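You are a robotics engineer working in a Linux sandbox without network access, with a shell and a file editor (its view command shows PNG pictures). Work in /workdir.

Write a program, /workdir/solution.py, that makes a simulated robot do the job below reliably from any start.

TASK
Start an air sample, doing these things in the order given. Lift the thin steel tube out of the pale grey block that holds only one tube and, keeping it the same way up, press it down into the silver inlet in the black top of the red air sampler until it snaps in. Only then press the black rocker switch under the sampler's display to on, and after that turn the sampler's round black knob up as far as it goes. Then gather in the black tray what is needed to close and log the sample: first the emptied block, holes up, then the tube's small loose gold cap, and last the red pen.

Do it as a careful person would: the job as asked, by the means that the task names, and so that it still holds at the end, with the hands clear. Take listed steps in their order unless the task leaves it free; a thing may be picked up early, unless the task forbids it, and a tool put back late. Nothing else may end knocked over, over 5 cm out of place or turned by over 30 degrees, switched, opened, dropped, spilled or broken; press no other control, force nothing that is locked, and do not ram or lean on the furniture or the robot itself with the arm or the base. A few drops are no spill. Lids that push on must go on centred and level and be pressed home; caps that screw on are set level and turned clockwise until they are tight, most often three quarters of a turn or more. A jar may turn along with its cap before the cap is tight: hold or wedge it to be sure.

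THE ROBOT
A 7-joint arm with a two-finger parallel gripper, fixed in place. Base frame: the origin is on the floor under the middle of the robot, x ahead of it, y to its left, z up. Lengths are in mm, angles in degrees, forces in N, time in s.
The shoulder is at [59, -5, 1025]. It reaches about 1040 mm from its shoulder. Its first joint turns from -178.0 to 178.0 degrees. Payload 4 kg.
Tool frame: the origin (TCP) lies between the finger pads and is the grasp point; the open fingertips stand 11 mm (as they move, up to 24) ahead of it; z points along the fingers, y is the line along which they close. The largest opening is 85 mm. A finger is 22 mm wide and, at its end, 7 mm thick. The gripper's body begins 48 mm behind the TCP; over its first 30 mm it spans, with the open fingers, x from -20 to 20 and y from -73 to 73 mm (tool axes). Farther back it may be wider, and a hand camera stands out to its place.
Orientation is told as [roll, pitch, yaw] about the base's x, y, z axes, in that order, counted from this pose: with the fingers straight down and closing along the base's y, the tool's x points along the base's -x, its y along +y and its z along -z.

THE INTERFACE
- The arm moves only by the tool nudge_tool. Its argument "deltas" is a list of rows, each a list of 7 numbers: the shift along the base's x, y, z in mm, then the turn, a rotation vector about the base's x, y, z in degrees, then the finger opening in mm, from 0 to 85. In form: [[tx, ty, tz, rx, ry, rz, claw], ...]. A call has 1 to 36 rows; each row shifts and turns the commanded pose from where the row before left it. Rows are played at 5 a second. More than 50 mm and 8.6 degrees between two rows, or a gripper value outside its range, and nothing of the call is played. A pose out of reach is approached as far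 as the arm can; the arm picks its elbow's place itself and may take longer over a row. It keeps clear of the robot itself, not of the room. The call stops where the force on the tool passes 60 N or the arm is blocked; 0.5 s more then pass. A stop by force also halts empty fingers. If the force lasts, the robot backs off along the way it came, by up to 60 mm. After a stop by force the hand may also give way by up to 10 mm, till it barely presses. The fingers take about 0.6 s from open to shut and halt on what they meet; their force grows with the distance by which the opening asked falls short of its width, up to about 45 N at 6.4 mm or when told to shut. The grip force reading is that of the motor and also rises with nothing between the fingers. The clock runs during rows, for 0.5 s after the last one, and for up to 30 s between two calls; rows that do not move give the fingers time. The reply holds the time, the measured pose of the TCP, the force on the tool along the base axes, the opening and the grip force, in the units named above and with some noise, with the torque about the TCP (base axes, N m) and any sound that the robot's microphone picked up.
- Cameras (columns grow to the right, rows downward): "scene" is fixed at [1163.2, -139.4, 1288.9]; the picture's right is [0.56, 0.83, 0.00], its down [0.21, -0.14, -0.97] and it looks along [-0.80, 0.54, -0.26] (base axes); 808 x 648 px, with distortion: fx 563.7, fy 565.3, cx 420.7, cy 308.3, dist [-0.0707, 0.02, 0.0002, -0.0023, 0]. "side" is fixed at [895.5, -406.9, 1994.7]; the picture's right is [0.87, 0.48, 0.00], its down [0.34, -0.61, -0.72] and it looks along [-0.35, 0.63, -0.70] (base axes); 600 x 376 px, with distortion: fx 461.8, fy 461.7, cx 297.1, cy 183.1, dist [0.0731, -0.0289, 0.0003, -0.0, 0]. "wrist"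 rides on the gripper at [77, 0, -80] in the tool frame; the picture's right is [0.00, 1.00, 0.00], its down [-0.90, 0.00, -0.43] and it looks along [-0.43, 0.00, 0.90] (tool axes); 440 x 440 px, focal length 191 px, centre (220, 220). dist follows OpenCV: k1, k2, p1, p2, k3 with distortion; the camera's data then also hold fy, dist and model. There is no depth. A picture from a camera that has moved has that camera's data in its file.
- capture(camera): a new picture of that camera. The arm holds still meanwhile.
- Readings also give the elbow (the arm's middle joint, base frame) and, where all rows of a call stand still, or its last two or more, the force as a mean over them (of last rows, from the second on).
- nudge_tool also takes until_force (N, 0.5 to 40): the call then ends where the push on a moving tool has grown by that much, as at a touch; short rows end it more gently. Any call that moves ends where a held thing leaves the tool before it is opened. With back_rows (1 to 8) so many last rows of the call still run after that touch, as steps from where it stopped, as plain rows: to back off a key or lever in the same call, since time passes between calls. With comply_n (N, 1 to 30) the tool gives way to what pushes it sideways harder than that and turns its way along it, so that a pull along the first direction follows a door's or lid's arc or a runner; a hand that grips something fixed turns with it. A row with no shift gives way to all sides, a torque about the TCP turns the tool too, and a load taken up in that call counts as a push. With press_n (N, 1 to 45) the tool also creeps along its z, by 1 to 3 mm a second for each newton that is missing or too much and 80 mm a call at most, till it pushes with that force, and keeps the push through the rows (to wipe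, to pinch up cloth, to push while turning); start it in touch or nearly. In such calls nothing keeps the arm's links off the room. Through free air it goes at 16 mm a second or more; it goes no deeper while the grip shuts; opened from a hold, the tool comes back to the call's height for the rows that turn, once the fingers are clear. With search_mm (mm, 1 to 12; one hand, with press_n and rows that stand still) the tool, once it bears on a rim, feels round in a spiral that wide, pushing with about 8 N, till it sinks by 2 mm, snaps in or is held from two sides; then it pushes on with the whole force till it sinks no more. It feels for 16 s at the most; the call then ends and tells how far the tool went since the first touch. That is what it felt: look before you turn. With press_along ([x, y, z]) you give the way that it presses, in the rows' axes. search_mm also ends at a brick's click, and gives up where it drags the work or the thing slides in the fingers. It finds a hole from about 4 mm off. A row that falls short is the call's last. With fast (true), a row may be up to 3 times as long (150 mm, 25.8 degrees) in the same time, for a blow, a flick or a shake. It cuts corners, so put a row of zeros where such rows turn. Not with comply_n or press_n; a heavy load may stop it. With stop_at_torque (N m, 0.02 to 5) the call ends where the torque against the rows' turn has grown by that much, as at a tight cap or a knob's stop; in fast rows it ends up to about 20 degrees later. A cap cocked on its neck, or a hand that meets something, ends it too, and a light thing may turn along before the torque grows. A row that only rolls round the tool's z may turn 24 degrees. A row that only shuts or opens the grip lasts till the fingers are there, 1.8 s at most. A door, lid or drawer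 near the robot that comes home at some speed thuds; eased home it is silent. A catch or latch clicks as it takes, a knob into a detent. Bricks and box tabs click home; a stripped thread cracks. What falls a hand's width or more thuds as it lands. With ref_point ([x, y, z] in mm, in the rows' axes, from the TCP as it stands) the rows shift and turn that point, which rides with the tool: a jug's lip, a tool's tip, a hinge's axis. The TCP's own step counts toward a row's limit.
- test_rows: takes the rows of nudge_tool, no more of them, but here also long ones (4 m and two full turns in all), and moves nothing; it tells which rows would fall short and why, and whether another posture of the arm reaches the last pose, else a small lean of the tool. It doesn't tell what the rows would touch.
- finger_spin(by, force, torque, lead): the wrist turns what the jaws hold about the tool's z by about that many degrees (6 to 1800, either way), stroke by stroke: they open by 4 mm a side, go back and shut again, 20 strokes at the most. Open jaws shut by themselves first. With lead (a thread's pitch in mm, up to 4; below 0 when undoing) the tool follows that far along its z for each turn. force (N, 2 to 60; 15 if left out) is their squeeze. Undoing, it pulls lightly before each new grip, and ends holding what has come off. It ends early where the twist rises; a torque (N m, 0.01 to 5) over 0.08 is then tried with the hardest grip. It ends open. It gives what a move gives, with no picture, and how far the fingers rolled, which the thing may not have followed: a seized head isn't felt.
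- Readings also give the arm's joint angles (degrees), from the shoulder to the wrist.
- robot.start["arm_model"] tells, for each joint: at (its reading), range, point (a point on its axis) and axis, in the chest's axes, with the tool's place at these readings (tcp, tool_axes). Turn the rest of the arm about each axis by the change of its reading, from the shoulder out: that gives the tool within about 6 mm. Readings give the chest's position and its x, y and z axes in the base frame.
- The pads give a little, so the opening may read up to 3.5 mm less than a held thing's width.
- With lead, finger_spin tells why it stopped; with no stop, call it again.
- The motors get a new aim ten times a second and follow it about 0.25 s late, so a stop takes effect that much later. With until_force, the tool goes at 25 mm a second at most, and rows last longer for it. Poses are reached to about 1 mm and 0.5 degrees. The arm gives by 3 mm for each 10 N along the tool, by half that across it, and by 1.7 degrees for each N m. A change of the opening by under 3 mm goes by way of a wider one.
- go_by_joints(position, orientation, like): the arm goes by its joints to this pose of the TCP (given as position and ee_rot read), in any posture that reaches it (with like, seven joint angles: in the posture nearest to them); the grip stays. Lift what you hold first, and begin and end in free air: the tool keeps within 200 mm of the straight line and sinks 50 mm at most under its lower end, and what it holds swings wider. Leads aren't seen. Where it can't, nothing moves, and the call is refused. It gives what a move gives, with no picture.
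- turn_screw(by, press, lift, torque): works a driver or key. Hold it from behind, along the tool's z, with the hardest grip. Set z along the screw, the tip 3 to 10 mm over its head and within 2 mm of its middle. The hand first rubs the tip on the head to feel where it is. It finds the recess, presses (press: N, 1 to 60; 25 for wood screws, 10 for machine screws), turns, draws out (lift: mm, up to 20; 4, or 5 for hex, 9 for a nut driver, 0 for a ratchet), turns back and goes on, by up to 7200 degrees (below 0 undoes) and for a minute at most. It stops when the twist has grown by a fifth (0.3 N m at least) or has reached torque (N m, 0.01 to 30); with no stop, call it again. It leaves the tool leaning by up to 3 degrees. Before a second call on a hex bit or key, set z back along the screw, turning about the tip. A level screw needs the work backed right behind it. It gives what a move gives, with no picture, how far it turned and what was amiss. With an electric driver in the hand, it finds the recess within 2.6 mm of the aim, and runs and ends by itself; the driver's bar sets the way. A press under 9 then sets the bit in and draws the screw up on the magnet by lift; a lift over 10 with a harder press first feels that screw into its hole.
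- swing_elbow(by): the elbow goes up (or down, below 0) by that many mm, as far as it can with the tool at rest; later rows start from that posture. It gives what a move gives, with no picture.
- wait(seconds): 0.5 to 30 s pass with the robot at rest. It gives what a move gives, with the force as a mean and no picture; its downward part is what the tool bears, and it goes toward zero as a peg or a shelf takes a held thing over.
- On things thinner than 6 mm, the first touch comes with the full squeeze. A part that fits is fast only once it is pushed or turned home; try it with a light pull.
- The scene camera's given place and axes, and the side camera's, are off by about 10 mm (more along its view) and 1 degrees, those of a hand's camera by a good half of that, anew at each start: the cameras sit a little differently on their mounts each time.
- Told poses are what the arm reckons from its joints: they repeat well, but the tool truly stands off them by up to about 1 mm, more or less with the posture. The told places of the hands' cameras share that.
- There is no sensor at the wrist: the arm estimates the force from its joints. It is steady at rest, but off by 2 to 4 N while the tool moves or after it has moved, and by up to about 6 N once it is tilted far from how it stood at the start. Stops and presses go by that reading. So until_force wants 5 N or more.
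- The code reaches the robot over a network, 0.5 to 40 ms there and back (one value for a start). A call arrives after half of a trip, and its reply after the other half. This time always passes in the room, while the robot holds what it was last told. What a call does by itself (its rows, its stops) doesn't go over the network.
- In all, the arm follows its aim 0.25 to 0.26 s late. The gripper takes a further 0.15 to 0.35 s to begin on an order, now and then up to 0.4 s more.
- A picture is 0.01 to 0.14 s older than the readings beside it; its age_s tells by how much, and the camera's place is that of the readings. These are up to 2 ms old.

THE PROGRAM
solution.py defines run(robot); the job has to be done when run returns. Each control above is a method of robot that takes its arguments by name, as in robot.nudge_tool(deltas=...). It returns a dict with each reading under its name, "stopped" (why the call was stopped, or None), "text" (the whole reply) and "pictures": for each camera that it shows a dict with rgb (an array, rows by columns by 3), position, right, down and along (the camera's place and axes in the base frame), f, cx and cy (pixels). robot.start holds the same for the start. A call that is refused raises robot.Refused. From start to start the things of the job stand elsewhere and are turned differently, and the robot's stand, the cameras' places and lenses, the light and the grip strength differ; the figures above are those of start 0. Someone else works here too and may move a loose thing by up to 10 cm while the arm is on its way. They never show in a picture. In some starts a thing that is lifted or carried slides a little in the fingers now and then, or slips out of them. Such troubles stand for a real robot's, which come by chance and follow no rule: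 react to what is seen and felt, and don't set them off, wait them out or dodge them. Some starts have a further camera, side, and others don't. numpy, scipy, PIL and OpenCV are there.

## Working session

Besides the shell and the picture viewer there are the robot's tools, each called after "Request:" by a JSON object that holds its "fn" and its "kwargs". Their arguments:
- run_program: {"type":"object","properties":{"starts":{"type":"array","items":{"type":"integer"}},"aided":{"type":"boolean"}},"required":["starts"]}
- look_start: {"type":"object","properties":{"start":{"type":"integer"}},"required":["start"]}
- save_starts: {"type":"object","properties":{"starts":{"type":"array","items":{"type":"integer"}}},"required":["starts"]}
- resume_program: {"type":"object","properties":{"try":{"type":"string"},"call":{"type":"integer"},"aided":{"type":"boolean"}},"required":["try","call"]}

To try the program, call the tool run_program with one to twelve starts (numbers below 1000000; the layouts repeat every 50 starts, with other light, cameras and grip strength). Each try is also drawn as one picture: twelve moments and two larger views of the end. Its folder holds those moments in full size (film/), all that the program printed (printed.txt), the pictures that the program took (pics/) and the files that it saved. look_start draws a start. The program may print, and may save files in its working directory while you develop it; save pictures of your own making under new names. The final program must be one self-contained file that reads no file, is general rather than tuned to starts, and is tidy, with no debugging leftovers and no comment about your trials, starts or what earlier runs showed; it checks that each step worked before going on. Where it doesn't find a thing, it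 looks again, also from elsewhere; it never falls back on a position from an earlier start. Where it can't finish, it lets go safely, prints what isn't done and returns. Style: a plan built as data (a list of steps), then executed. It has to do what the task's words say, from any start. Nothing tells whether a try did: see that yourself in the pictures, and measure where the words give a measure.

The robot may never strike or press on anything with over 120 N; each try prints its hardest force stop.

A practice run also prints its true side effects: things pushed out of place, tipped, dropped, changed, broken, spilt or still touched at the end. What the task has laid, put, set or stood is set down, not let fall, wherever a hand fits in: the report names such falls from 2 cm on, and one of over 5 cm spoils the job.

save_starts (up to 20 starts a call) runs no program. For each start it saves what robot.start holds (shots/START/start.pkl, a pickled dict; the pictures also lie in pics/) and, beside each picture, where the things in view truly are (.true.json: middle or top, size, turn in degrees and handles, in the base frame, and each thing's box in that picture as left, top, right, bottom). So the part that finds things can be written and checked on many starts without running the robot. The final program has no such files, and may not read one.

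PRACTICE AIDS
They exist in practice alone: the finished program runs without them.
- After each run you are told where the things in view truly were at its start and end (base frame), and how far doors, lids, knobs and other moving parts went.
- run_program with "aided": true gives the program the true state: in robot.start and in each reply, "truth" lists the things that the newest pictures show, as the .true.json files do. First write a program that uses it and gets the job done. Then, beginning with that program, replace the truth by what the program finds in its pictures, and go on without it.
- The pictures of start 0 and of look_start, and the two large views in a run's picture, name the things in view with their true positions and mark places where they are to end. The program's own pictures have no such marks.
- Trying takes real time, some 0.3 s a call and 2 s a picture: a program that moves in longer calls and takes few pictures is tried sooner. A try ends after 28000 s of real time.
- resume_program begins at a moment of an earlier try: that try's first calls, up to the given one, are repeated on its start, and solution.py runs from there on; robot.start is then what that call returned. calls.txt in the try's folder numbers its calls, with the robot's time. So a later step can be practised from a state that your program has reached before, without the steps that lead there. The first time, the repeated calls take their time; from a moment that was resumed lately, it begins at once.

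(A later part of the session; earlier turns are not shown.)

Request:
{"fn": "run_program", "kwargs": {"starts": [5,7,13,16,20,26], "aided": true}}

```text
start 5: the program ran to its end; ended at 1006 s after 324 calls; force stops 0; side effects: tube block tipped; sampler knob was not taken as far as it goes; picture: runs/037_start5/film.png
truly, at the start (base frame, mm): air sampler middle [423.0, 631.0, 1025.0], turned -169.0 degrees; sampler switch middle [454.0, 730.0, 1026.0], turned to -11.0 degrees (shut -11.0, open 11.0); flow knob middle [366.0, 716.0, 1026.0], turned to -0.0 degrees (shut 0.0, open 180.0); tube block middle [8.0, 583.0, 867.0], turned -146.0 degrees; black tray top [455.0, 124.0, 854.0], turned -55.0 degrees; tube cap middle [191.0, 445.0, 858.0], turned -45.0 degrees; pen middle [257.0, 288.0, 857.0], turned -69.0 degrees; black tray middle [455.0, 124.0, 877.0], turned -55.0 degrees; petri dish middle [552.0, 354.0, 859.0], turned -45.0 degrees; beaker of silica gel middle [863.0, 99.0, 899.0], turned -45.0 degrees; lab balance tare button middle [807.0, 270.0, 913.0], slid to -0.0 (shut 0.0, open 2.0)
truly, at the end (base frame, mm): air sampler middle [423.0, 631.0, 1025.0], turned -169.0 degrees; sampler switch middle [454.0, 730.0, 1026.0], turned to -11.0 degrees (shut -11.0, open 11.0); flow knob middle [366.0, 716.0, 1026.0], turned to 0.0 degrees (shut 0.0, open 180.0); tube block middle [497.0, 102.0, 877.0], turned 158.0 degrees; black tray top [454.0, 123.0, 854.0], turned -54.0 degrees; tube cap middle [191.0, 445.0, 858.0], turned -45.0 degrees; pen middle [257.0, 288.0, 857.0], turned -69.0 degrees; black tray middle [454.0, 123.0, 877.0], turned -54.0 degrees; petri dish middle [552.0, 354.0, 859.0], turned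 -45.0 degrees; lab balance tare button middle [807.0, 270.0, 913.0], slid to -0.0 (shut 0.0, open 2.0); beaker of silica gel middle [863.0, 99.0, 899.0], turned -45.0 degrees
truly, parts that move: sampler switch turns from -11 (shut) to 11 (open) degrees: -11 at the start, -11 to -11 on the way, -11 at the end; flow knob turns from 0 (shut) to 180 (open) degrees: -0 at the start, -0 to -0 on the way, 0 at the end; lab balance tare button slides from 0 (shut) to 2 (open) mm: -0 at the start, -0 to -0 on the way, -0 at the end
put the block in the tray: DROPPED ON PURPOSE rim-31
put the block in the tray: the tipped block had to be drawn clear
put the block in the tray: the tipped block had to be drawn clear
put the block in the tray: the tipped block had to be drawn clear
put the block in the tray: the tipped block had to be drawn clear
put the block in the tray: the tipped block had to be drawn clear
put the block in the tray: the tipped block had to be drawn clear
put the block in the tray: the tipped block had to be drawn clear
put the block in the tray: the tipped block had to be drawn clear
put the block in the tray: the tipped block had to be drawn clear
put the block in the tray: the tipped block had to be drawn clear
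put the block in the tray: the tipped block had to be drawn clear
Not done: put the block in the tray; put the cap in the tray; put the pen in the tray; make sure that the tube is still seated; take the hand clear

start 7: the program ran to its end; ended at 352 s after 197 calls; force stops 0; side effects: sampler knob was not taken as far as it goes; picture: runs/037_start7/film.png
truly, at the start (base frame, mm): air sampler middle [512.0, 617.0, 1025.0], turned -81.0 degrees; sampler switch middle [414.0, 652.0, 1026.0], turned to -11.0 degrees (shut -11.0, open 11.0); flow knob middle [426.0, 563.0, 1026.0], turned to -0.0 degrees (shut 0.0, open 180.0); tube block middle [232.0, 602.0, 867.0], turned -58.0 degrees; black tray top [607.0, 79.0, 854.0], turned 146.0 degrees; tube cap middle [262.0, 445.0, 858.0], turned -45.0 degrees; pen middle [350.0, 412.0, 857.0], turned -177.0 degrees; black tray middle [607.0, 79.0, 877.0], turned 146.0 degrees
truly, at the end (base frame, mm): air sampler middle [512.0, 617.0, 1025.0], turned -81.0 degrees; sampler switch middle [414.0, 652.0, 1026.0], turned to -11.0 degrees (shut -11.0, open 11.0); flow knob middle [426.0, 563.0, 1026.0], turned to 0.0 degrees (shut 0.0, open 180.0); tube block middle [558.0, 111.0, 871.0], turned -124.0 degrees; black tray top [607.0, 79.0, 854.0], turned 146.0 degrees; tube cap middle [681.0, 29.0, 862.0], turned 91.0 degrees; pen middle [618.0, 72.0, 861.0], turned -124.0 degrees
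truly, parts that move: sampler switch turns from -11 (shut) to 11 (open) degrees: -11 at the start, -11 to -11 on the way, -11 at the end; flow knob turns from 0 (shut) to 180 (open) degrees: -0 at the start, -0 to -0 on the way, 0 at the end; record drawer slides from 0 (shut) to 360 (open) mm: 0 at the start, 0 to 0 on the way, 0 at the end; lab balance tare button slides from 0 (shut) to 2 (open) mm: -0 at the start, -0 to -0 on the way, -0 at the end; safety drawer slides from 0 (shut) to 360 (open) mm: 0 at the start, 0 to 0 on the way, 0 at the end; lab balance side door slides from 0 (shut) to 108 (open) mm: 0 at the start, 0 to 0 on the way, 0 at the end; cloth drawer slides from 0 (shut) to 360 (open) mm: 0 at the start, 0 to 0 on the way, 0 at the end
put the block in the tray: DROPPED ON PURPOSE rim-26
put the cap in the tray: DROPPED ON PURPOSE rim5
put the pen in the tray: DROPPED ON PURPOSE rim-21
The job is done.

start 13: the program ran to its end; ended at 431 s after 241 calls; force stops 0; side effects: sampler knob was not taken as far as it goes; picture: runs/037_start13/film.png
truly, at the start (base frame, mm): air sampler middle [465.0, 541.0, 1025.0], turned -155.0 degrees; sampler switch middle [471.0, 644.0, 1026.0], turned to -11.0 degrees (shut -11.0, open 11.0); flow knob middle [388.0, 608.0, 1026.0], turned to -0.0 degrees (shut 0.0, open 180.0); tube block middle [110.0, 764.0, 867.0], turned -24.0 degrees; tube cap middle [262.0, 516.0, 858.0], turned -45.0 degrees; pen middle [306.0, 388.0, 857.0], turned 25.0 degrees; black tray middle [646.0, 204.0, 877.0], turned 52.0 degrees
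truly, at the end (base frame, mm): air sampler middle [465.0, 541.0, 1025.0], turned -155.0 degrees; sampler switch middle [471.0, 644.0, 1026.0], turned to -11.0 degrees (shut -11.0, open 11.0); flow knob middle [388.0, 608.0, 1026.0], turned to 0.0 degrees (shut 0.0, open 180.0); tube block middle [680.0, 250.0, 871.0], turned -38.0 degrees; black tray top [647.0, 204.0, 854.0], turned 52.0 degrees; pen middle [636.0, 194.0, 861.0], turned -38.0 degrees
truly, parts that move: sampler switch turns from -11 (shut) to 11 (open) degrees: -11 at the start, -11 to -11 on the way, -11 at the end; flow knob turns from 0 (shut) to 180 (open) degrees: -0 at the start, -0 to -0 on the way, 0 at the end; sample drawer slides from 0 (shut) to 360 (open) mm: 0 at the start, 0 to 0 on the way, 0 at the end; record drawer slides from 0 (shut) to 360 (open) mm: 0 at the start, 0 to 0 on the way, 0 at the end; safety drawer slides from 0 (shut) to 360 (open) mm: 0 at the start, 0 to 0 on the way, 0 at the end; lab balance side door slides from 0 (shut) to 108 (open) mm: 0 at the start, 0 to 0 on the way, 0 at the end; cloth drawer slides from 0 (shut) to 360 (open) mm: 0 at the start, 0 to 0 on the way, 0 at the end
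put the block in the tray: DROPPED ON PURPOSE rim15
put the cap in the tray: DROPPED ON PURPOSE rim-28
put the pen in the tray: DROPPED ON PURPOSE rim6
The job is done.

start 16: the program ran to its end; ended at 360 s after 200 calls; force stops 0; side effects: sampler knob was not taken as far as it goes; picture: runs/037_start16/film.png
truly, at the start (base frame, mm): air sampler middle [411.0, 675.0, 1025.0], turned -33.0 degrees; sampler switch middle [320.0, 625.0, 1026.0], turned to -11.0 degrees (shut -11.0, open 11.0); flow knob middle [394.0, 574.0, 1026.0], turned to -0.0 degrees (shut 0.0, open 180.0); tube block middle [209.0, 641.0, 867.0], turned -37.0 degrees; black tray top [651.0, 151.0, 854.0], turned 53.0 degrees; tube cap middle [226.0, 481.0, 858.0], turned -45.0 degrees; pen middle [260.0, 338.0, 857.0], turned 71.0 degrees; black tray middle [651.0, 151.0, 877.0], turned 53.0 degrees
truly, at the end (base frame, mm): air sampler middle [411.0, 675.0, 1025.0], turned -33.0 degrees; sampler switch middle [320.0, 625.0, 1026.0], turned to -11.0 degrees (shut -11.0, open 11.0); flow knob middle [394.0, 574.0, 1026.0], turned to 0.0 degrees (shut 0.0, open 180.0); tube block middle [685.0, 198.0, 871.0], turned -37.0 degrees; black tray top [651.0, 149.0, 854.0], turned 53.0 degrees; tube cap middle [597.0, 79.0, 862.0], turned -97.0 degrees; pen middle [640.0, 142.0, 860.0], turned -37.0 degrees
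truly, parts that move: sampler switch turns from -11 (shut) to 11 (open) degrees: -11 at the start, -11 to -11 on the way, -11 at the end; flow knob turns from 0 (shut) to 180 (open) degrees: -0 at the start, -0 to -0 on the way, 0 at the end; record drawer slides from 0 (shut) to 360 (open) mm: 0 at the start, 0 to 0 on the way, 0 at the end; safety drawer slides from 0 (shut) to 360 (open) mm: 0 at the start, 0 to 0 on the way, 0 at the end; lab balance tare button slides from 0 (shut) to 2 (open) mm: -0 at the start, -0 to -0 on the way, -0 at the end; lab balance side door slides from 0 (shut) to 108 (open) mm: 0 at the start, 0 to 0 on the way, 0 at the end; cloth drawer slides from 0 (shut) to 360 (open) mm: 0 at the start, 0 to 0 on the way, 0 at the end
put the block in the tray: DROPPED ON PURPOSE rim20
put the cap in the tray: DROPPED ON PURPOSE rim-22
put the pen in the tray: DROPPED ON PURPOSE rim35
The job is done.

start 20: the program ran to its end; ended at 860 s after 360 calls; force stops 0; side effects: tube block tipped; sampler knob was not taken as far as it goes; picture: runs/037_start20/film.png
truly, at the start (base frame, mm): air sampler middle [360.0, 638.0, 1025.0], turned 39.0 degrees; sampler switch middle [379.0, 535.0, 1026.0], turned to -11.0 degrees (shut -11.0, open 11.0); flow knob middle [451.0, 590.0, 1026.0], turned to -0.0 degrees (shut 0.0, open 180.0); tube block middle [40.0, 643.0, 867.0], turned 39.0 degrees; black tray top [421.0, 187.0, 854.0], turned -132.0 degrees; tube cap middle [156.0, 481.0, 858.0], turned -45.0 degrees; pen middle [242.0, 402.0, 857.0], turned 30.0 degrees; black tray middle [421.0, 187.0, 877.0], turned -132.0 degrees; beaker of silica gel middle [827.0, 134.0, 899.0], turned -45.0 degrees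; lab balance tare button middle [772.0, 305.0, 913.0], slid to -0.0 (shut 0.0, open 2.0); petri dish middle [516.0, 389.0, 859.0], turned -45.0 degrees
truly, at the end (base frame, mm): air sampler middle [360.0, 638.0, 1025.0], turned 39.0 degrees; sampler switch middle [379.0, 535.0, 1026.0], turned to -11.0 degrees (shut -11.0, open 11.0); flow knob middle [451.0, 590.0, 1026.0], turned to 0.0 degrees (shut 0.0, open 180.0); tube block middle [423.0, 419.0, 873.0], turned 21.0 degrees; black tray top [422.0, 186.0, 854.0], turned -132.0 degrees; tube cap middle [156.0, 481.0, 858.0], turned -45.0 degrees; pen middle [242.0, 402.0, 857.0], turned 30.0 degrees; petri dish middle [516.0, 389.0, 859.0], turned -45.0 degrees; ink pad middle [601.0, 558.0, 860.0], turned -45.0 degrees; black tray middle [422.0, 186.0, 877.0], turned -132.0 degrees; sorbent tube middle [370.0, 626.0, 1246.0], turned 8.0 degrees; lab balance tare button middle [772.0, 305.0, 913.0], slid to -0.0 (shut 0.0, open 2.0); balance pan middle [814.0, 432.0, 945.0], turned -45.0 degrees; balance cord middle [743.0, 660.0, 870.0]; lab balance middle [795.0, 414.0, 1007.0], turned -45.0 degrees
truly, parts that move: sampler switch turns from -11 (shut) to 11 (open) degrees: -11 at the start, -11 to -11 on the way, -11 at the end; flow knob turns from 0 (shut) to 180 (open) degrees: -0 at the start, -0 to -0 on the way, 0 at the end; lab balance tare button slides from 0 (shut) to 2 (open) mm: -0 at the start, -0 to -0 on the way, -0 at the end; lab balance side door slides from 0 (shut) to 108 (open) mm: 0 at the start, 0 to 0 on the way, 0 at the end
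put the block in the tray: DROPPED ON PURPOSE rim14
put the block in the tray: the hand met something
put the block in the tray: stopped in row 8: the held thing left the tool; the commanded pose is now the measured one
put the block in the tray: not found: block
put the block in the tray: the tipped block had to be drawn clear
put the block in the tray: the tipped block had to be drawn clear
put the block in the tray: the tipped block had to be drawn clear
put the block in the tray: the tipped block had to be drawn clear
put the block in the tray: the tipped block had to be drawn clear
put the block in the tray: the tipped block had to be drawn clear
put the block in the tray: the tipped block had to be drawn clear
put the block in the tray: the tipped block had to be drawn clear
Not done: put the block in the tray; put the cap in the tray; put the pen in the tray; make sure that the tube is still seated; take the hand clear

start 26: the program ran to its end; ended at 389 s after 216 calls; force stops 0; side effects: sampler knob was not taken as far as it goes; picture: runs/037_start26/film.png
truly, at the start (base frame, mm): air sampler middle [416.0, 557.0, 1025.0], turned -132.0 degrees; sampler switch middle [382.0, 655.0, 1026.0], turned to -11.0 degrees (shut -11.0, open 11.0); flow knob middle [319.0, 590.0, 1026.0], turned to -0.0 degrees (shut 0.0, open 180.0); tube block middle [221.0, 603.0, 867.0], turned 59.0 degrees; black tray top [653.0, 114.0, 854.0], turned -136.0 degrees; tube cap middle [262.0, 445.0, 858.0], turned -45.0 degrees; pen middle [280.0, 311.0, 857.0], turned -106.0 degrees; black tray middle [653.0, 114.0, 877.0], turned -136.0 degrees
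truly, at the end (base frame, mm): air sampler middle [416.0, 557.0, 1025.0], turned -132.0 degrees; sampler switch middle [382.0, 655.0, 1026.0], turned to -11.0 degrees (shut -11.0, open 11.0); flow knob middle [319.0, 590.0, 1026.0], turned to 0.0 degrees (shut 0.0, open 180.0); tube block middle [696.0, 155.0, 871.0], turned -46.0 degrees; black tray top [654.0, 112.0, 854.0], turned -137.0 degrees; tube cap middle [588.0, 53.0, 862.0], turned -105.0 degrees; pen middle [641.0, 102.0, 861.0], turned 134.0 degrees
truly, parts that move: sampler switch turns from -11 (shut) to 11 (open) degrees: -11 at the start, -11 to -11 on the way, -11 at the end; flow knob turns from 0 (shut) to 180 (open) degrees: -0 at the start, -0 to -0 on the way, 0 at the end; record drawer slides from 0 (shut) to 360 (open) mm: 0 at the start, 0 to 0 on the way, 0 at the end; safety drawer slides from 0 (shut) to 360 (open) mm: 0 at the start, 0 to 0 on the way, 0 at the end; lab balance tare button slides from 0 (shut) to 2 (open) mm: -0 at the start, -0 to -0 on the way, -0 at the end; lab balance side door slides from 0 (shut) to 108 (open) mm: 0 at the start, 0 to 0 on the way, 0 at the end; cloth drawer slides from 0 (shut) to 360 (open) mm: 0 at the start, 0 to 0 on the way, 0 at the end
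put the block in the tray: DROPPED ON PURPOSE rim4
put the cap in the tray: the way is no longer open
put the cap in the tray: DROPPED ON PURPOSE rim-22
put the pen in the tray: DROPPED ON PURPOSE rim-33
The job is done.
```

```bash
cd /workdir && ls && cat build.sh && wc -l parts/* && ls runs 2>/dev/null | tail -5; ls dev
```

```text
build.sh
dev
parts
pics
runs
shots
solution.py
start0
#!/bin/bash
cd /workdir; cat parts/[0-9]*.py > solution.py
[ "$1" = final ] || cat dev/devtail.py >> solution.py
python -m pyflakes solution.py 2>/dev/null; python -c "import ast;ast.parse(open('solution.py').read())"; wc -l solution.py
   25 parts/00_head.py
  140 parts/10_geo.py
  165 parts/20_cam.py
  228 parts/30_find.py
  140 parts/40_room.py
  195 parts/50_arm.py
  292 parts/60_ways.py
  475 parts/70_job.py
 1660 total
037_start16
037_start20
037_start26
037_start5
037_start7
a.png
b.png
ba.py
base.py
c.png
crop.py
devtail.py
e1.py
e10.py
e11.py
e12.py
e13.py
e14.py
e15.py
e16.py
e17.py
e18.py
e19.py
e2.py
e20.py
e21.py
e3.py
e4.py
e5.py
e6.py
e7.py
e8.py
e9.py
ed.py
f2.png
f3.png
jobof.py
kin.py
last.py
lay.py
lib.py
m0.npy
m1.npy
m7.pkl
mk.sh
mock.py
mont.py
multi.py
parts_v24
parts_v32
parts_v35
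r.py
reach.py
s0.pkl
showlog.py
summ.py
t.py
t10.py
t11.py
t12.py
t13.py
t14.py
t15.py
t16.py
t17.py
t18.py
t19.py
t2.py
t20.py
t21.py
t22.py
t23.pkl
t23.py
t24.py
t25.py
t26.py
t27.py
t28.py
t29.py
t3.py
t30.py
t31.py
t32.py
t33.py
t34.py
t35.py
t4.py
t5.py
t6.py
t7.py
t8.py
t9.py
t_tube.py
tr.sh
tubeset.pkl
tubeset.py
vis0.py
x1.py
x2.py
x3.py
x4.py
x5.py
x6.py
x7.py
```

```bash
cd /workdir && cat parts/70_job.py
```

```text
# ---------------------------------------------------------------- the job

BENCH_MIDDLE, BENCH_SPAN = np.array([400.0, 220.0, BENCH]), 680
# The heights of the things on top of which a small thing may come to rest.
PERCHES = {"block": 30.0, "sampler": SAMPLER_HEIGHT}
# The guises of each thing that is carried; those that may come to rest propped on one end, and at what pitches.
FAMILIES = [BLOCKS, STRAY_TUBES, ["cap"], ["pen"]]
PROPPED, PITCHES = ("block", "lying tube", "pen"), (0, 7, 20, 32, 44)
# How the tube is tried until it snaps in, in case it sits askew in the hand: (shift along the fingers, across them, lean).
INLET_TRIES = [(0, 0, 0), (-3.5, 0, 0), (3.5, 0, 0), (0, 0, 8), (0, 0, -8), *itertools.product((2, -2), (3.3, -3.3), [0]),
               *[(sign * along, 0, sign * lean) for along, lean in ((7, 0), (4.5, 8), (-4.5, 8), (9, 8), (13, 12), (17, 15)) for sign in (1, -1)]]


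class Job:
    """The steps of the job. Each one checks its own result and raises Trouble if that is not as it should be."""

    def __init__(self, robot):
        self.robot, self.room = robot, Room()
        self.things, self.arm = self.room.things, Arm(robot, self.room)
        self.mount = None
        self.homes = {}  # where things stood before the hand moved them
        self.doubted = {}  # things that have to be found anew, with the place round which to look
        self.starts = []  # where the ways began that the hand has taken
        self.load, self.way_back = None, []  # what the hand carries, and the poses that lead back to its place

    # Seeing

    def look(self):
        self.arm.note(self.robot.wait(seconds=0.5))
        picture = self.robot.capture(camera="wrist")["pictures"]["wrist"]
        return View(picture, self.arm.width, np.zeros(6) if self.mount is None else self.mount)

    def views_from(self, poses):
        return (self.look() for pose in poses if self.arm.go(pose))

    def sight(self, views, name, near, span):
        """Note where the views show a thing, and tell whether they do. Once lifted, it may lie any way, or on another."""
        family = next((family for family in FAMILIES if name in family and (name in STRAY_TUBES or family[0] in self.homes)), None)
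        guises, places = family or [name], [(at_height(near, BENCH), span, PITCHES if family and span < BENCH_SPAN else [0])]
        if family and name not in BLOCKS:
            places += [(self.things[other][:3] + Z * height, 100, [0]) for other, height in PERCHES.items() if other in self.things]
        for (centre, radius, pitches), guise in itertools.product(places, guises):
            pose = spot(views, guise, centre, radius, self.things.get("tray"), pitches if guise in PROPPED else [0])
            if pose is not None:
                self.forget(*guises)
                self.things[guise] = pose
                if guise in STRAY_TUBES:
                    self.room.absent = {"tube", "seated tube"}
                return True
        return False

    def forget(self, *names):
        for name in names:
            self.things.pop(name, None)

    def survey(self, names):
        """Look over the whole bench for things, and from further places for those that do not show."""
        views = []
        for poses in SURVEYS:
            views += self.views_from(poses)
            if len(views) > 2:
                self.mount = calibrate(views) if self.mount is None else self.mount
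                names = [name for name in names if not self.sight(views, name, BENCH_MIDDLE, BENCH_SPAN)]
            if not names:
                return views
        raise Trouble("not found: " + ", ".join(names))

    def search(self, name, near):
        """Find a thing anew, round a place or else anywhere on the bench. Return the views of it."""
        views = []
        for view in self.views_from(lookouts(name, near) + lookouts("inlet", self.things["sampler"]) * (name in STRAY_TUBES)):
            views.append(view)
            if len(views) > 1 and self.sight(views[-3:], name, near, 160):
                return views
        return self.survey([name])

    def doubt(self, *names):
        self.doubted.update({name: self.things[name] for name in names})

    def settle_doubts(self):
        """Find the things again that may no longer be where they were."""
        for name, near in list(self.doubted.items()):
            if name != "tube":
                self.search(name, near)
            elif not self.tube_in_block(self.search("block", self.things["block"])):
                self.search("standing tube", near)
            del self.doubted[name]

    def tube_in_block(self, views):
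        return tube_contrast(views, place(TUBE_FOOT, self.things["block"])) > 0.15

    def snapped(self):
        """Whether the tube has been heard to snap in, and not to pop out since."""
        return [sound for sound in self.arm.sounds if sound in ("snap", "pop")][-1:] == ["snap"]

    def shows(self, view, name, span):
        """Whether a close view shows a thing within span of where it should be; its pose is then renewed."""
        last = self.things[name]
        pose = spot([view], name, last, span, self.things["tray"])
        if pose is None or np.linalg.norm(pose[:2] - last[:2]) > 1.5 * span:
            return False
        pose[3] = last[3] + wrap(pose[3] - last[3], SHAPES[name].period)
        if abs(pose[3] - last[3]) > 30 or name == "pen" and nib_evidence([view], pose) < -0.4:
            return False
        self.things[name] = pose
        return True

    def confirm(self, name, span=12):
        """Look whether a thing is still where it was, and return the view."""
        view = self.look()
        if not self.shows(view, name, span):
            self.doubt(name)
            raise Trouble(f"the {name} is not where it was")
        return view

    def confirm_face(self):
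        last = self.things["sampler"]
        pose, share, matched = fit([self.look()], SHAPES["face"], last, UPRIGHT)
        if share < SHAPES["face"].share or matched < 7 or np.abs(pose - last).max() > 8:
            self.doubt("sampler")
            raise Trouble("the sampler is not where it was")
        self.things["sampler"] = (pose + last) / 2

    def measure_inlet(self):
        views, sampler = [], self.things["sampler"]
        for view in self.views_from(lookouts("inlet", sampler)):
            views.append(view)
            inlet = spot(views, "inlet", sampler, 14) if len(views) > 1 else None
            if inlet is not None:
                self.things["sampler"] = posed(inlet[:3], sampler[3])
                return
        self.doubt("sampler")
        raise Trouble("the inlet is not where it was")

    # Handling

    def approach(self, name, way_of, choices):
        """Go to the start of the first way to a thing that is open and has not just been tried twice. Return its choice."""
        for choice in choices:
            way = way_of(self.things, *choice)
            if sum(np.linalg.norm(way.start.at - at) < 12 for at in self.starts[-2:]) < 2 and self.arm.go(*way):
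                self.starts.append(way.start.at)
                self.arm.grip(way.stretches[0].opening)
                return choice
        self.starts.clear()
        self.doubt(name)
        raise NoWay(f"no way to the {name} is open to the arm")

    def stretches(self, way_of, choice):
        """The poses of each stretch of a way, for the things as they have just been seen."""
        stretches = way_of(self.things, *choice).stretches
        if not self.arm.can(stretches):
            raise Trouble("the way is no longer open")
        return [stretch.poses for stretch in stretches]

    def reach_in(self, name, poses):
        if self.arm.move(*poses, step=5, until_force=9):
            self.doubt(name)
            raise Trouble("the hand met something")
        if name == "lying tube":  # so thin that the fingertips have to rest on the surface
            self.arm.grip(12)
            self.arm.move(poses[-1].shifted(-Z * 6), step=1, until_force=5)

    def seize(self, name, width, opening=0):
        if abs(self.arm.grip(opening) - width) > min(4.5, width / 2):
            self.doubt(name)
            raise Trouble(f"the fingers halted at {self.arm.width:.0f} mm, not at {width:.0f}")

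    def carry(self, name, lift, onward):
        """Lift what the hand holds and take it through further poses, noting the way back."""
        self.load = name
        for poses, step in ((lift, 10), (onward, 30)):
            self.way_back[:0] = [*poses[-2::-1], self.arm.told]
            self.arm.move(*poses, step=step)
            if self.arm.width < 2:
                raise Trouble(f"the {name} slipped out")
        self.way_back.insert(0, self.arm.told)

    def release(self):
        self.load, self.way_back = None, []
        self.arm.grip(self.arm.width + 14)

    def lower(self, pose):
        """Lower what the hand holds, and tell whether it has come to rest."""
        return self.arm.move(pose.shifted(-Z * 20), step=2.5, until_force=6)

    def let_go(self):
        """Put back what the hand holds, open it and draw it away."""
        arm = self.arm
        if self.load and not (self.load in TUBES and self.snapped()):
            held, (*back, grasp) = arm.grip(0) > 2, self.way_back
            self.doubted[self.load] = posed(at_height((grasp if held else arm.tool).at, BENCH))
            if held and not arm.move(*back, grasp.shifted(Z * 35), step=25, until_force=15):
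                self.lower(grasp)
        if self.load or arm.opening < arm.width - 1:
            self.release()
        for away in (arm.told.backed(70), arm.told.backed(30), arm.told.shifted(Z * 60)):
            if self.room.hand_gaps(arm.told, Stretch((), arm.opening)) < TRANSIT and arm.can([Stretch([away], arm.opening, 0)]):
                arm.move(away, step=12)

    def drag(self, name):
        """Draw a thing away from what keeps the fingers from it."""
        arm = self.arm
        choice = self.approach(name, drag_way, drag_choices(self.room, name))
        self.confirm(name)
        (touch,), (drawn,), leave = self.stretches(drag_way, choice)
        self.reach_in(name, [touch.backed(10)])
        arm.move(touch.shifted(-Z * 8), step=1, until_force=5)
        arm.move(Tool(at_height(drawn.at, arm.tool.at[2] - 1.5), drawn.axes), step=4)
        arm.move(*leave, step=12)

    def fetch(self, name, way_of, choices):
        """Pick a thing up and carry it. Return the choice that was taken, the pose of release and the way out."""
        try:
            choice = self.approach(name, way_of, choices)
        except NoWay:
            self.drag(name)
            raise Trouble(f"the {name} had to be drawn clear") from None
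        self.confirm(name)
        grasp, lift, onward, (release,), leave = self.stretches(way_of, choice)
        self.reach_in(name, grasp)
        if name not in ("cap", "lying tube"):
            self.confirm(name, 6)
        self.seize(name, ITEMS[name].width)
        self.homes.setdefault(name, self.things[name])
        self.carry(name, lift, onward)
        return choice, release, leave

    def fetch_tube(self):
        """Take the tube from its block, or from where it has fallen, to the inlet. Return the seat and the way out."""
        name = next(name for name in (*STRAY_TUBES, "block") if name in self.things)
        way_of, choices = (lying_tube_way, LYING_TUBE_CHOICES) if name == "lying tube" else (tube_way, TUBE_CHOICES)
        choice = self.approach(name, way_of, choices)
        view = self.confirm(name)
        if name == "block" and not self.tube_in_block([view]):
            self.doubted["tube"] = self.things["block"]
            raise Trouble("the tube is not in the block")
        grasp, lift, onward, (seat,), leave = self.stretches(way_of, choice)
        self.reach_in(name, grasp)
        self.seize(name, TUBE_WIDTH)
        self.carry("tube" if name == "block" else name, lift, onward)
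        return seat, leave

    def press_in(self, seat, leave):
        """Press the held tube down, on and round the inlet's middle, until it snaps in; then leave it."""
        arm, inlet, aside = self.arm, place(INLET, self.things["sampler"]), seat.axes[:, 1]
        self.room.absent.discard("seated tube")
        for along, across, lean in INLET_TRIES:
            goal = seat.turned(aside, lean, inlet).shifted(np.cross(aside, -Z) * along + aside * across)
            height = np.clip(arm.told.at[2], seat.at[2], seat.at[2] + 18) + 12
            if not self.snapped() and arm.width > 2:
                arm.move(*[Tool(at_height(tool.at, height), tool.axes) for tool in (arm.told, goal)])
                arm.move(goal.shifted(-Z * 14), step=1.5, until_force=7)
        if not self.snapped():
            raise Trouble("the tube did not snap in")
        self.release()
        arm.move(*leave, step=15)

    def in_tray(self, name):
        return name in self.things and lies_in(self.things["tray"], name, self.things[name])

    def lay_in_tray(self, name, choices):
        arm = self.arm
        gathered = ["tray", *filter(self.in_tray, ITEMS)]
        choice, release, leave = self.fetch(name, gather_way, choices)
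        if arm.move(release.shifted(Z * 24), step=5, until_force=8):
            self.doubt(*gathered)
            raise Trouble(f"the {name} met something above the tray")
        if not self.lower(release):
            raise Trouble(f"the {name} found nothing to rest on")
        self.release()
        self.things[name] = in_slot(self.things["tray"], name, *choice[2:4])
        arm.move(*leave, step=15)
        view = self.look()
        _, share, matched = fit([view], SHAPES["tray"], self.things["tray"])
        if share < 0.5 or matched < 10:
            self.doubt(*gathered)
        if not self.shows(view, name, 25):
            self.doubt(name)
        self.settle_doubts()
        if not self.in_tray(name):
            raise Trouble(f"the {name} is not in the tray")

    def would_open(self, name, pose, way_of, choices):
        """Whether one of the ways would be open with a thing at another pose."""
        room = self.room.having(name, pose)
        return any(True for choice in choices for _ in self.arm.postures_for(room, *way_of(room.things, *choice)))

    def shift_tube(self):
        """If the tube can't be raised to the inlet as it lies, lay it in the tray, turned so that it can."""
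        name = "lying tube"

        def raisable(pose):
            return self.would_open(name, pose, lying_tube_way, LYING_TUBE_CHOICES)

        if name in self.things and not raisable(self.things[name]):
            places = [slot for slot in itertools.product(ITEMS[name].slots, (0, 180)) if raisable(in_slot(self.things["tray"], name, *slot))]
            self.lay_in_tray(name, [choice for choice in gather_choices(self.room, name) if choice[2:4] in places])

    def right_block(self):
        """If the block has tumbled, roll it a quarter turn at a time until its holes are up."""
        for name in ("upturned block", "tipped block"):
            if name in self.things:
                _, release, leave = self.fetch(name, roll_way, roll_choices(self.room, name, self.homes["block"]))
                self.arm.move(release, step=3, until_force=6)
                self.doubted["block"] = self.homes["block"]
                self.release()
                self.arm.move(*leave, step=8)
                self.settle_doubts()
        if "block" not in self.things:
            raise Trouble("the block does not lie holes up")

    def workable(self, swing):
        """Whether rocker and knob would be within reach with the sampler turned by an angle."""
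        needs = [(rocker_way, [choice for choice in ROCKER_CHOICES if choice[2] == 10]),
                 (knob_way, [choice for choice in KNOB_CHOICES if choice[2:] == (38, 0)])]
        return all(self.would_open("sampler", swung(self.things["sampler"], swing), *need) for need in needs)

    def turn_sampler(self, yaw):
        """Turn the sampler on the spot, by the nut of its inlet."""
        arm = self.arm
        for _ in range(6):
            self.search("sampler", self.things["sampler"])
            swing = wrap(yaw - self.things["sampler"][3])
            if abs(swing) < 10:
                return
            choice = self.approach("sampler", nut_way, nut_choices(self.things["sampler"], swing, self.homes["sampler"]))
            (over, grasp), walk, leave = self.stretches(nut_way, choice)
            self.reach_in("sampler", [over])
            arm.move(grasp.shifted(-Z * 7), step=1.5, until_force=6)
            level = Z * (arm.tool.at[2] + 0.7 - grasp.at[2])
            arm.move(grasp.shifted(level))
            self.seize("sampler", NUT_WIDTH, NUT_WIDTH - 7.5)
            self.things["sampler"] = swung(self.things["sampler"], choice[0])
            arm.move(*[pose.shifted(level) for pose in walk], step=3, angle=2.5)
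            arm.grip(36)
            arm.move(*leave, step=10)
        raise Trouble("the sampler does not turn")

    # The steps

    def find_things(self):
        tool = self.arm.told
        if self.mount is None:
            self.arm.move(Tool(at_height(SHOULDER + heading(outward(tool.at)) * 310, 1140), tool.axes))
        self.survey([name for name in ("sampler", "tray", "block", "cap", "pen") if name not in self.things])
        self.homes["sampler"] = self.things["sampler"]
        self.arm.grip(40)

    def expose_controls(self):
        swings = (swing for swing in sorted(range(-120, 121, 12), key=abs) if self.workable(swing - 6) and self.workable(swing + 6))
        swing = next(swings, None)
        if swing is None:
            raise Trouble("the sampler's controls are out of reach")
        if swing:
            self.turn_sampler(self.things["sampler"][3] + swing + 15 * np.sign(swing))

    def seat_tube(self):
        arm = self.arm
        if "snap" not in arm.sounds:
            self.shift_tube()
            self.measure_inlet()
            self.press_in(*self.fetch_tube())
        self.room.absent = {"tube"}
        self.forget(*STRAY_TUBES)
        sampler = self.things["sampler"]
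        views = itertools.chain([self.look()], self.views_from(lookouts("inlet", sampler)))
        if not self.snapped() or not any(tube_contrast([view], place(INLET, sampler)) > 0.15 for view in views):
            arm.sounds.clear()
            self.doubted["tube"] = sampler
            raise Trouble("the tube does not stand in the inlet")

    def switch_on(self):
        arm = self.arm
        choice = self.approach("sampler", rocker_way, ROCKER_CHOICES)
        self.confirm_face()
        start, ((near,), (pressed,), _) = arm.told, self.stretches(rocker_way, choice)
        self.reach_in("sampler", [near])
        heard, inward = len(arm.sounds), unit(pressed.at - near.at)
        for depth in np.arange(0, 10, 1.5):
            if arm.move(pressed.shifted(inward * depth), step=1.5, until_force=9) or "click" in arm.sounds[heard:]:
                break
        clicked = "click" in arm.sounds[heard:]  # a click on the way back is that of the rocker falling back to off
        arm.move(near, start, step=12)
        if not clicked:
            raise Trouble("the switch did not click over")

    def turn_knob(self):
        arm = self.arm
        choice = self.approach("sampler", knob_way, KNOB_CHOICES)
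        self.confirm_face()
        start, (azimuth, tilt, stroke, _) = arm.told, choice
        way_in, _ = self.stretches(knob_way, choice)
        self.reach_in("sampler", way_in)
        expected = -np.inf
        for _ in range(14):
            pointer = pointer_angle(self.look(), self.things["sampler"])
            if pointer is None:
                raise Trouble("the knob's pointer does not show")
            if KNOB_TRAVEL - 8 < pointer < expected - 5:
                arm.move(*way_in[-2::-1], start, step=12)
                return
            angle = min(stroke, max(KNOB_TRAVEL - pointer, 0) + 12)
            arc = [knob_grip(self.things, azimuth - part, tilt) for part in np.linspace(0, angle, int(angle / 5) + 2)]
            self.seize("sampler", KNOB_WIDTH, KNOB_WIDTH - 3)
            arm.move(*arc[1:], angle=5.1)
            arm.grip(48)
            arm.move(*arc[-2::-1], angle=5.1)
            expected = pointer + angle
        raise Trouble("the knob did not reach its stop")

    def restore_sampler(self):
        if abs(wrap(self.things["sampler"][3] - self.homes["sampler"][3])) > 10:
            self.turn_sampler(self.homes["sampler"][3])

    def gather(self, name):
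        self.right_block()
        try:
            self.lay_in_tray(name, gather_choices(self.room, name))
        except NoWay:
            if not self.in_tray(name):
                raise
            print(f"The {name} has fallen into the tray, where the fingers can't get at it.")

    def keep_tube_seated(self):
        if not self.snapped():
            self.seat_tube()

    def withdraw(self):
        if not any(self.arm.go(pose) for pose in SURVEYS[0][:3]):
            raise Trouble("no way is open to the arm")


Step = namedtuple("Step", "title action arguments", defaults=[()])
ATTEMPTS = 12
PLAN = [
    Step("find the things", Job.find_things),
    Step("bring the sampler's controls within reach", Job.expose_controls),
    Step("press the tube into the inlet", Job.seat_tube),
    Step("press the switch to on", Job.switch_on),
    Step("turn the knob up", Job.turn_knob),
    Step("turn the sampler back as it stood", Job.restore_sampler),
    Step("put the block in the tray", Job.gather, ["block"]),
    Step("put the cap in the tray", Job.gather, ["cap"]),
    Step("put the pen in the tray", Job.gather, ["pen"]),
    Step("make sure that the tube is still seated", Job.keep_tube_seated),
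    Step("take the hand clear", Job.withdraw),
]


def perform(job, step):
    """Do a step, letting go and starting it anew after any trouble. Tell whether it got done."""
    for _ in range(ATTEMPTS):
        try:
            job.settle_doubts()
            step.action(job, *step.arguments)
            return True
        except (Trouble, job.robot.Refused) as trouble:
            print(f"{step.title}: {trouble}")
        for _ in range(3):
            try:
                job.let_go()
                break
            except (Trouble, job.robot.Refused) as trouble:
                print(f"letting go: {trouble}")
    return False


def run(robot):
    job = Job(robot)
    for number, step in enumerate(PLAN):
        if not perform(job, step):
            print("Not done: " + "; ".join(left.title for left in PLAN[number:]))
            return
    print("The job is done.")
```

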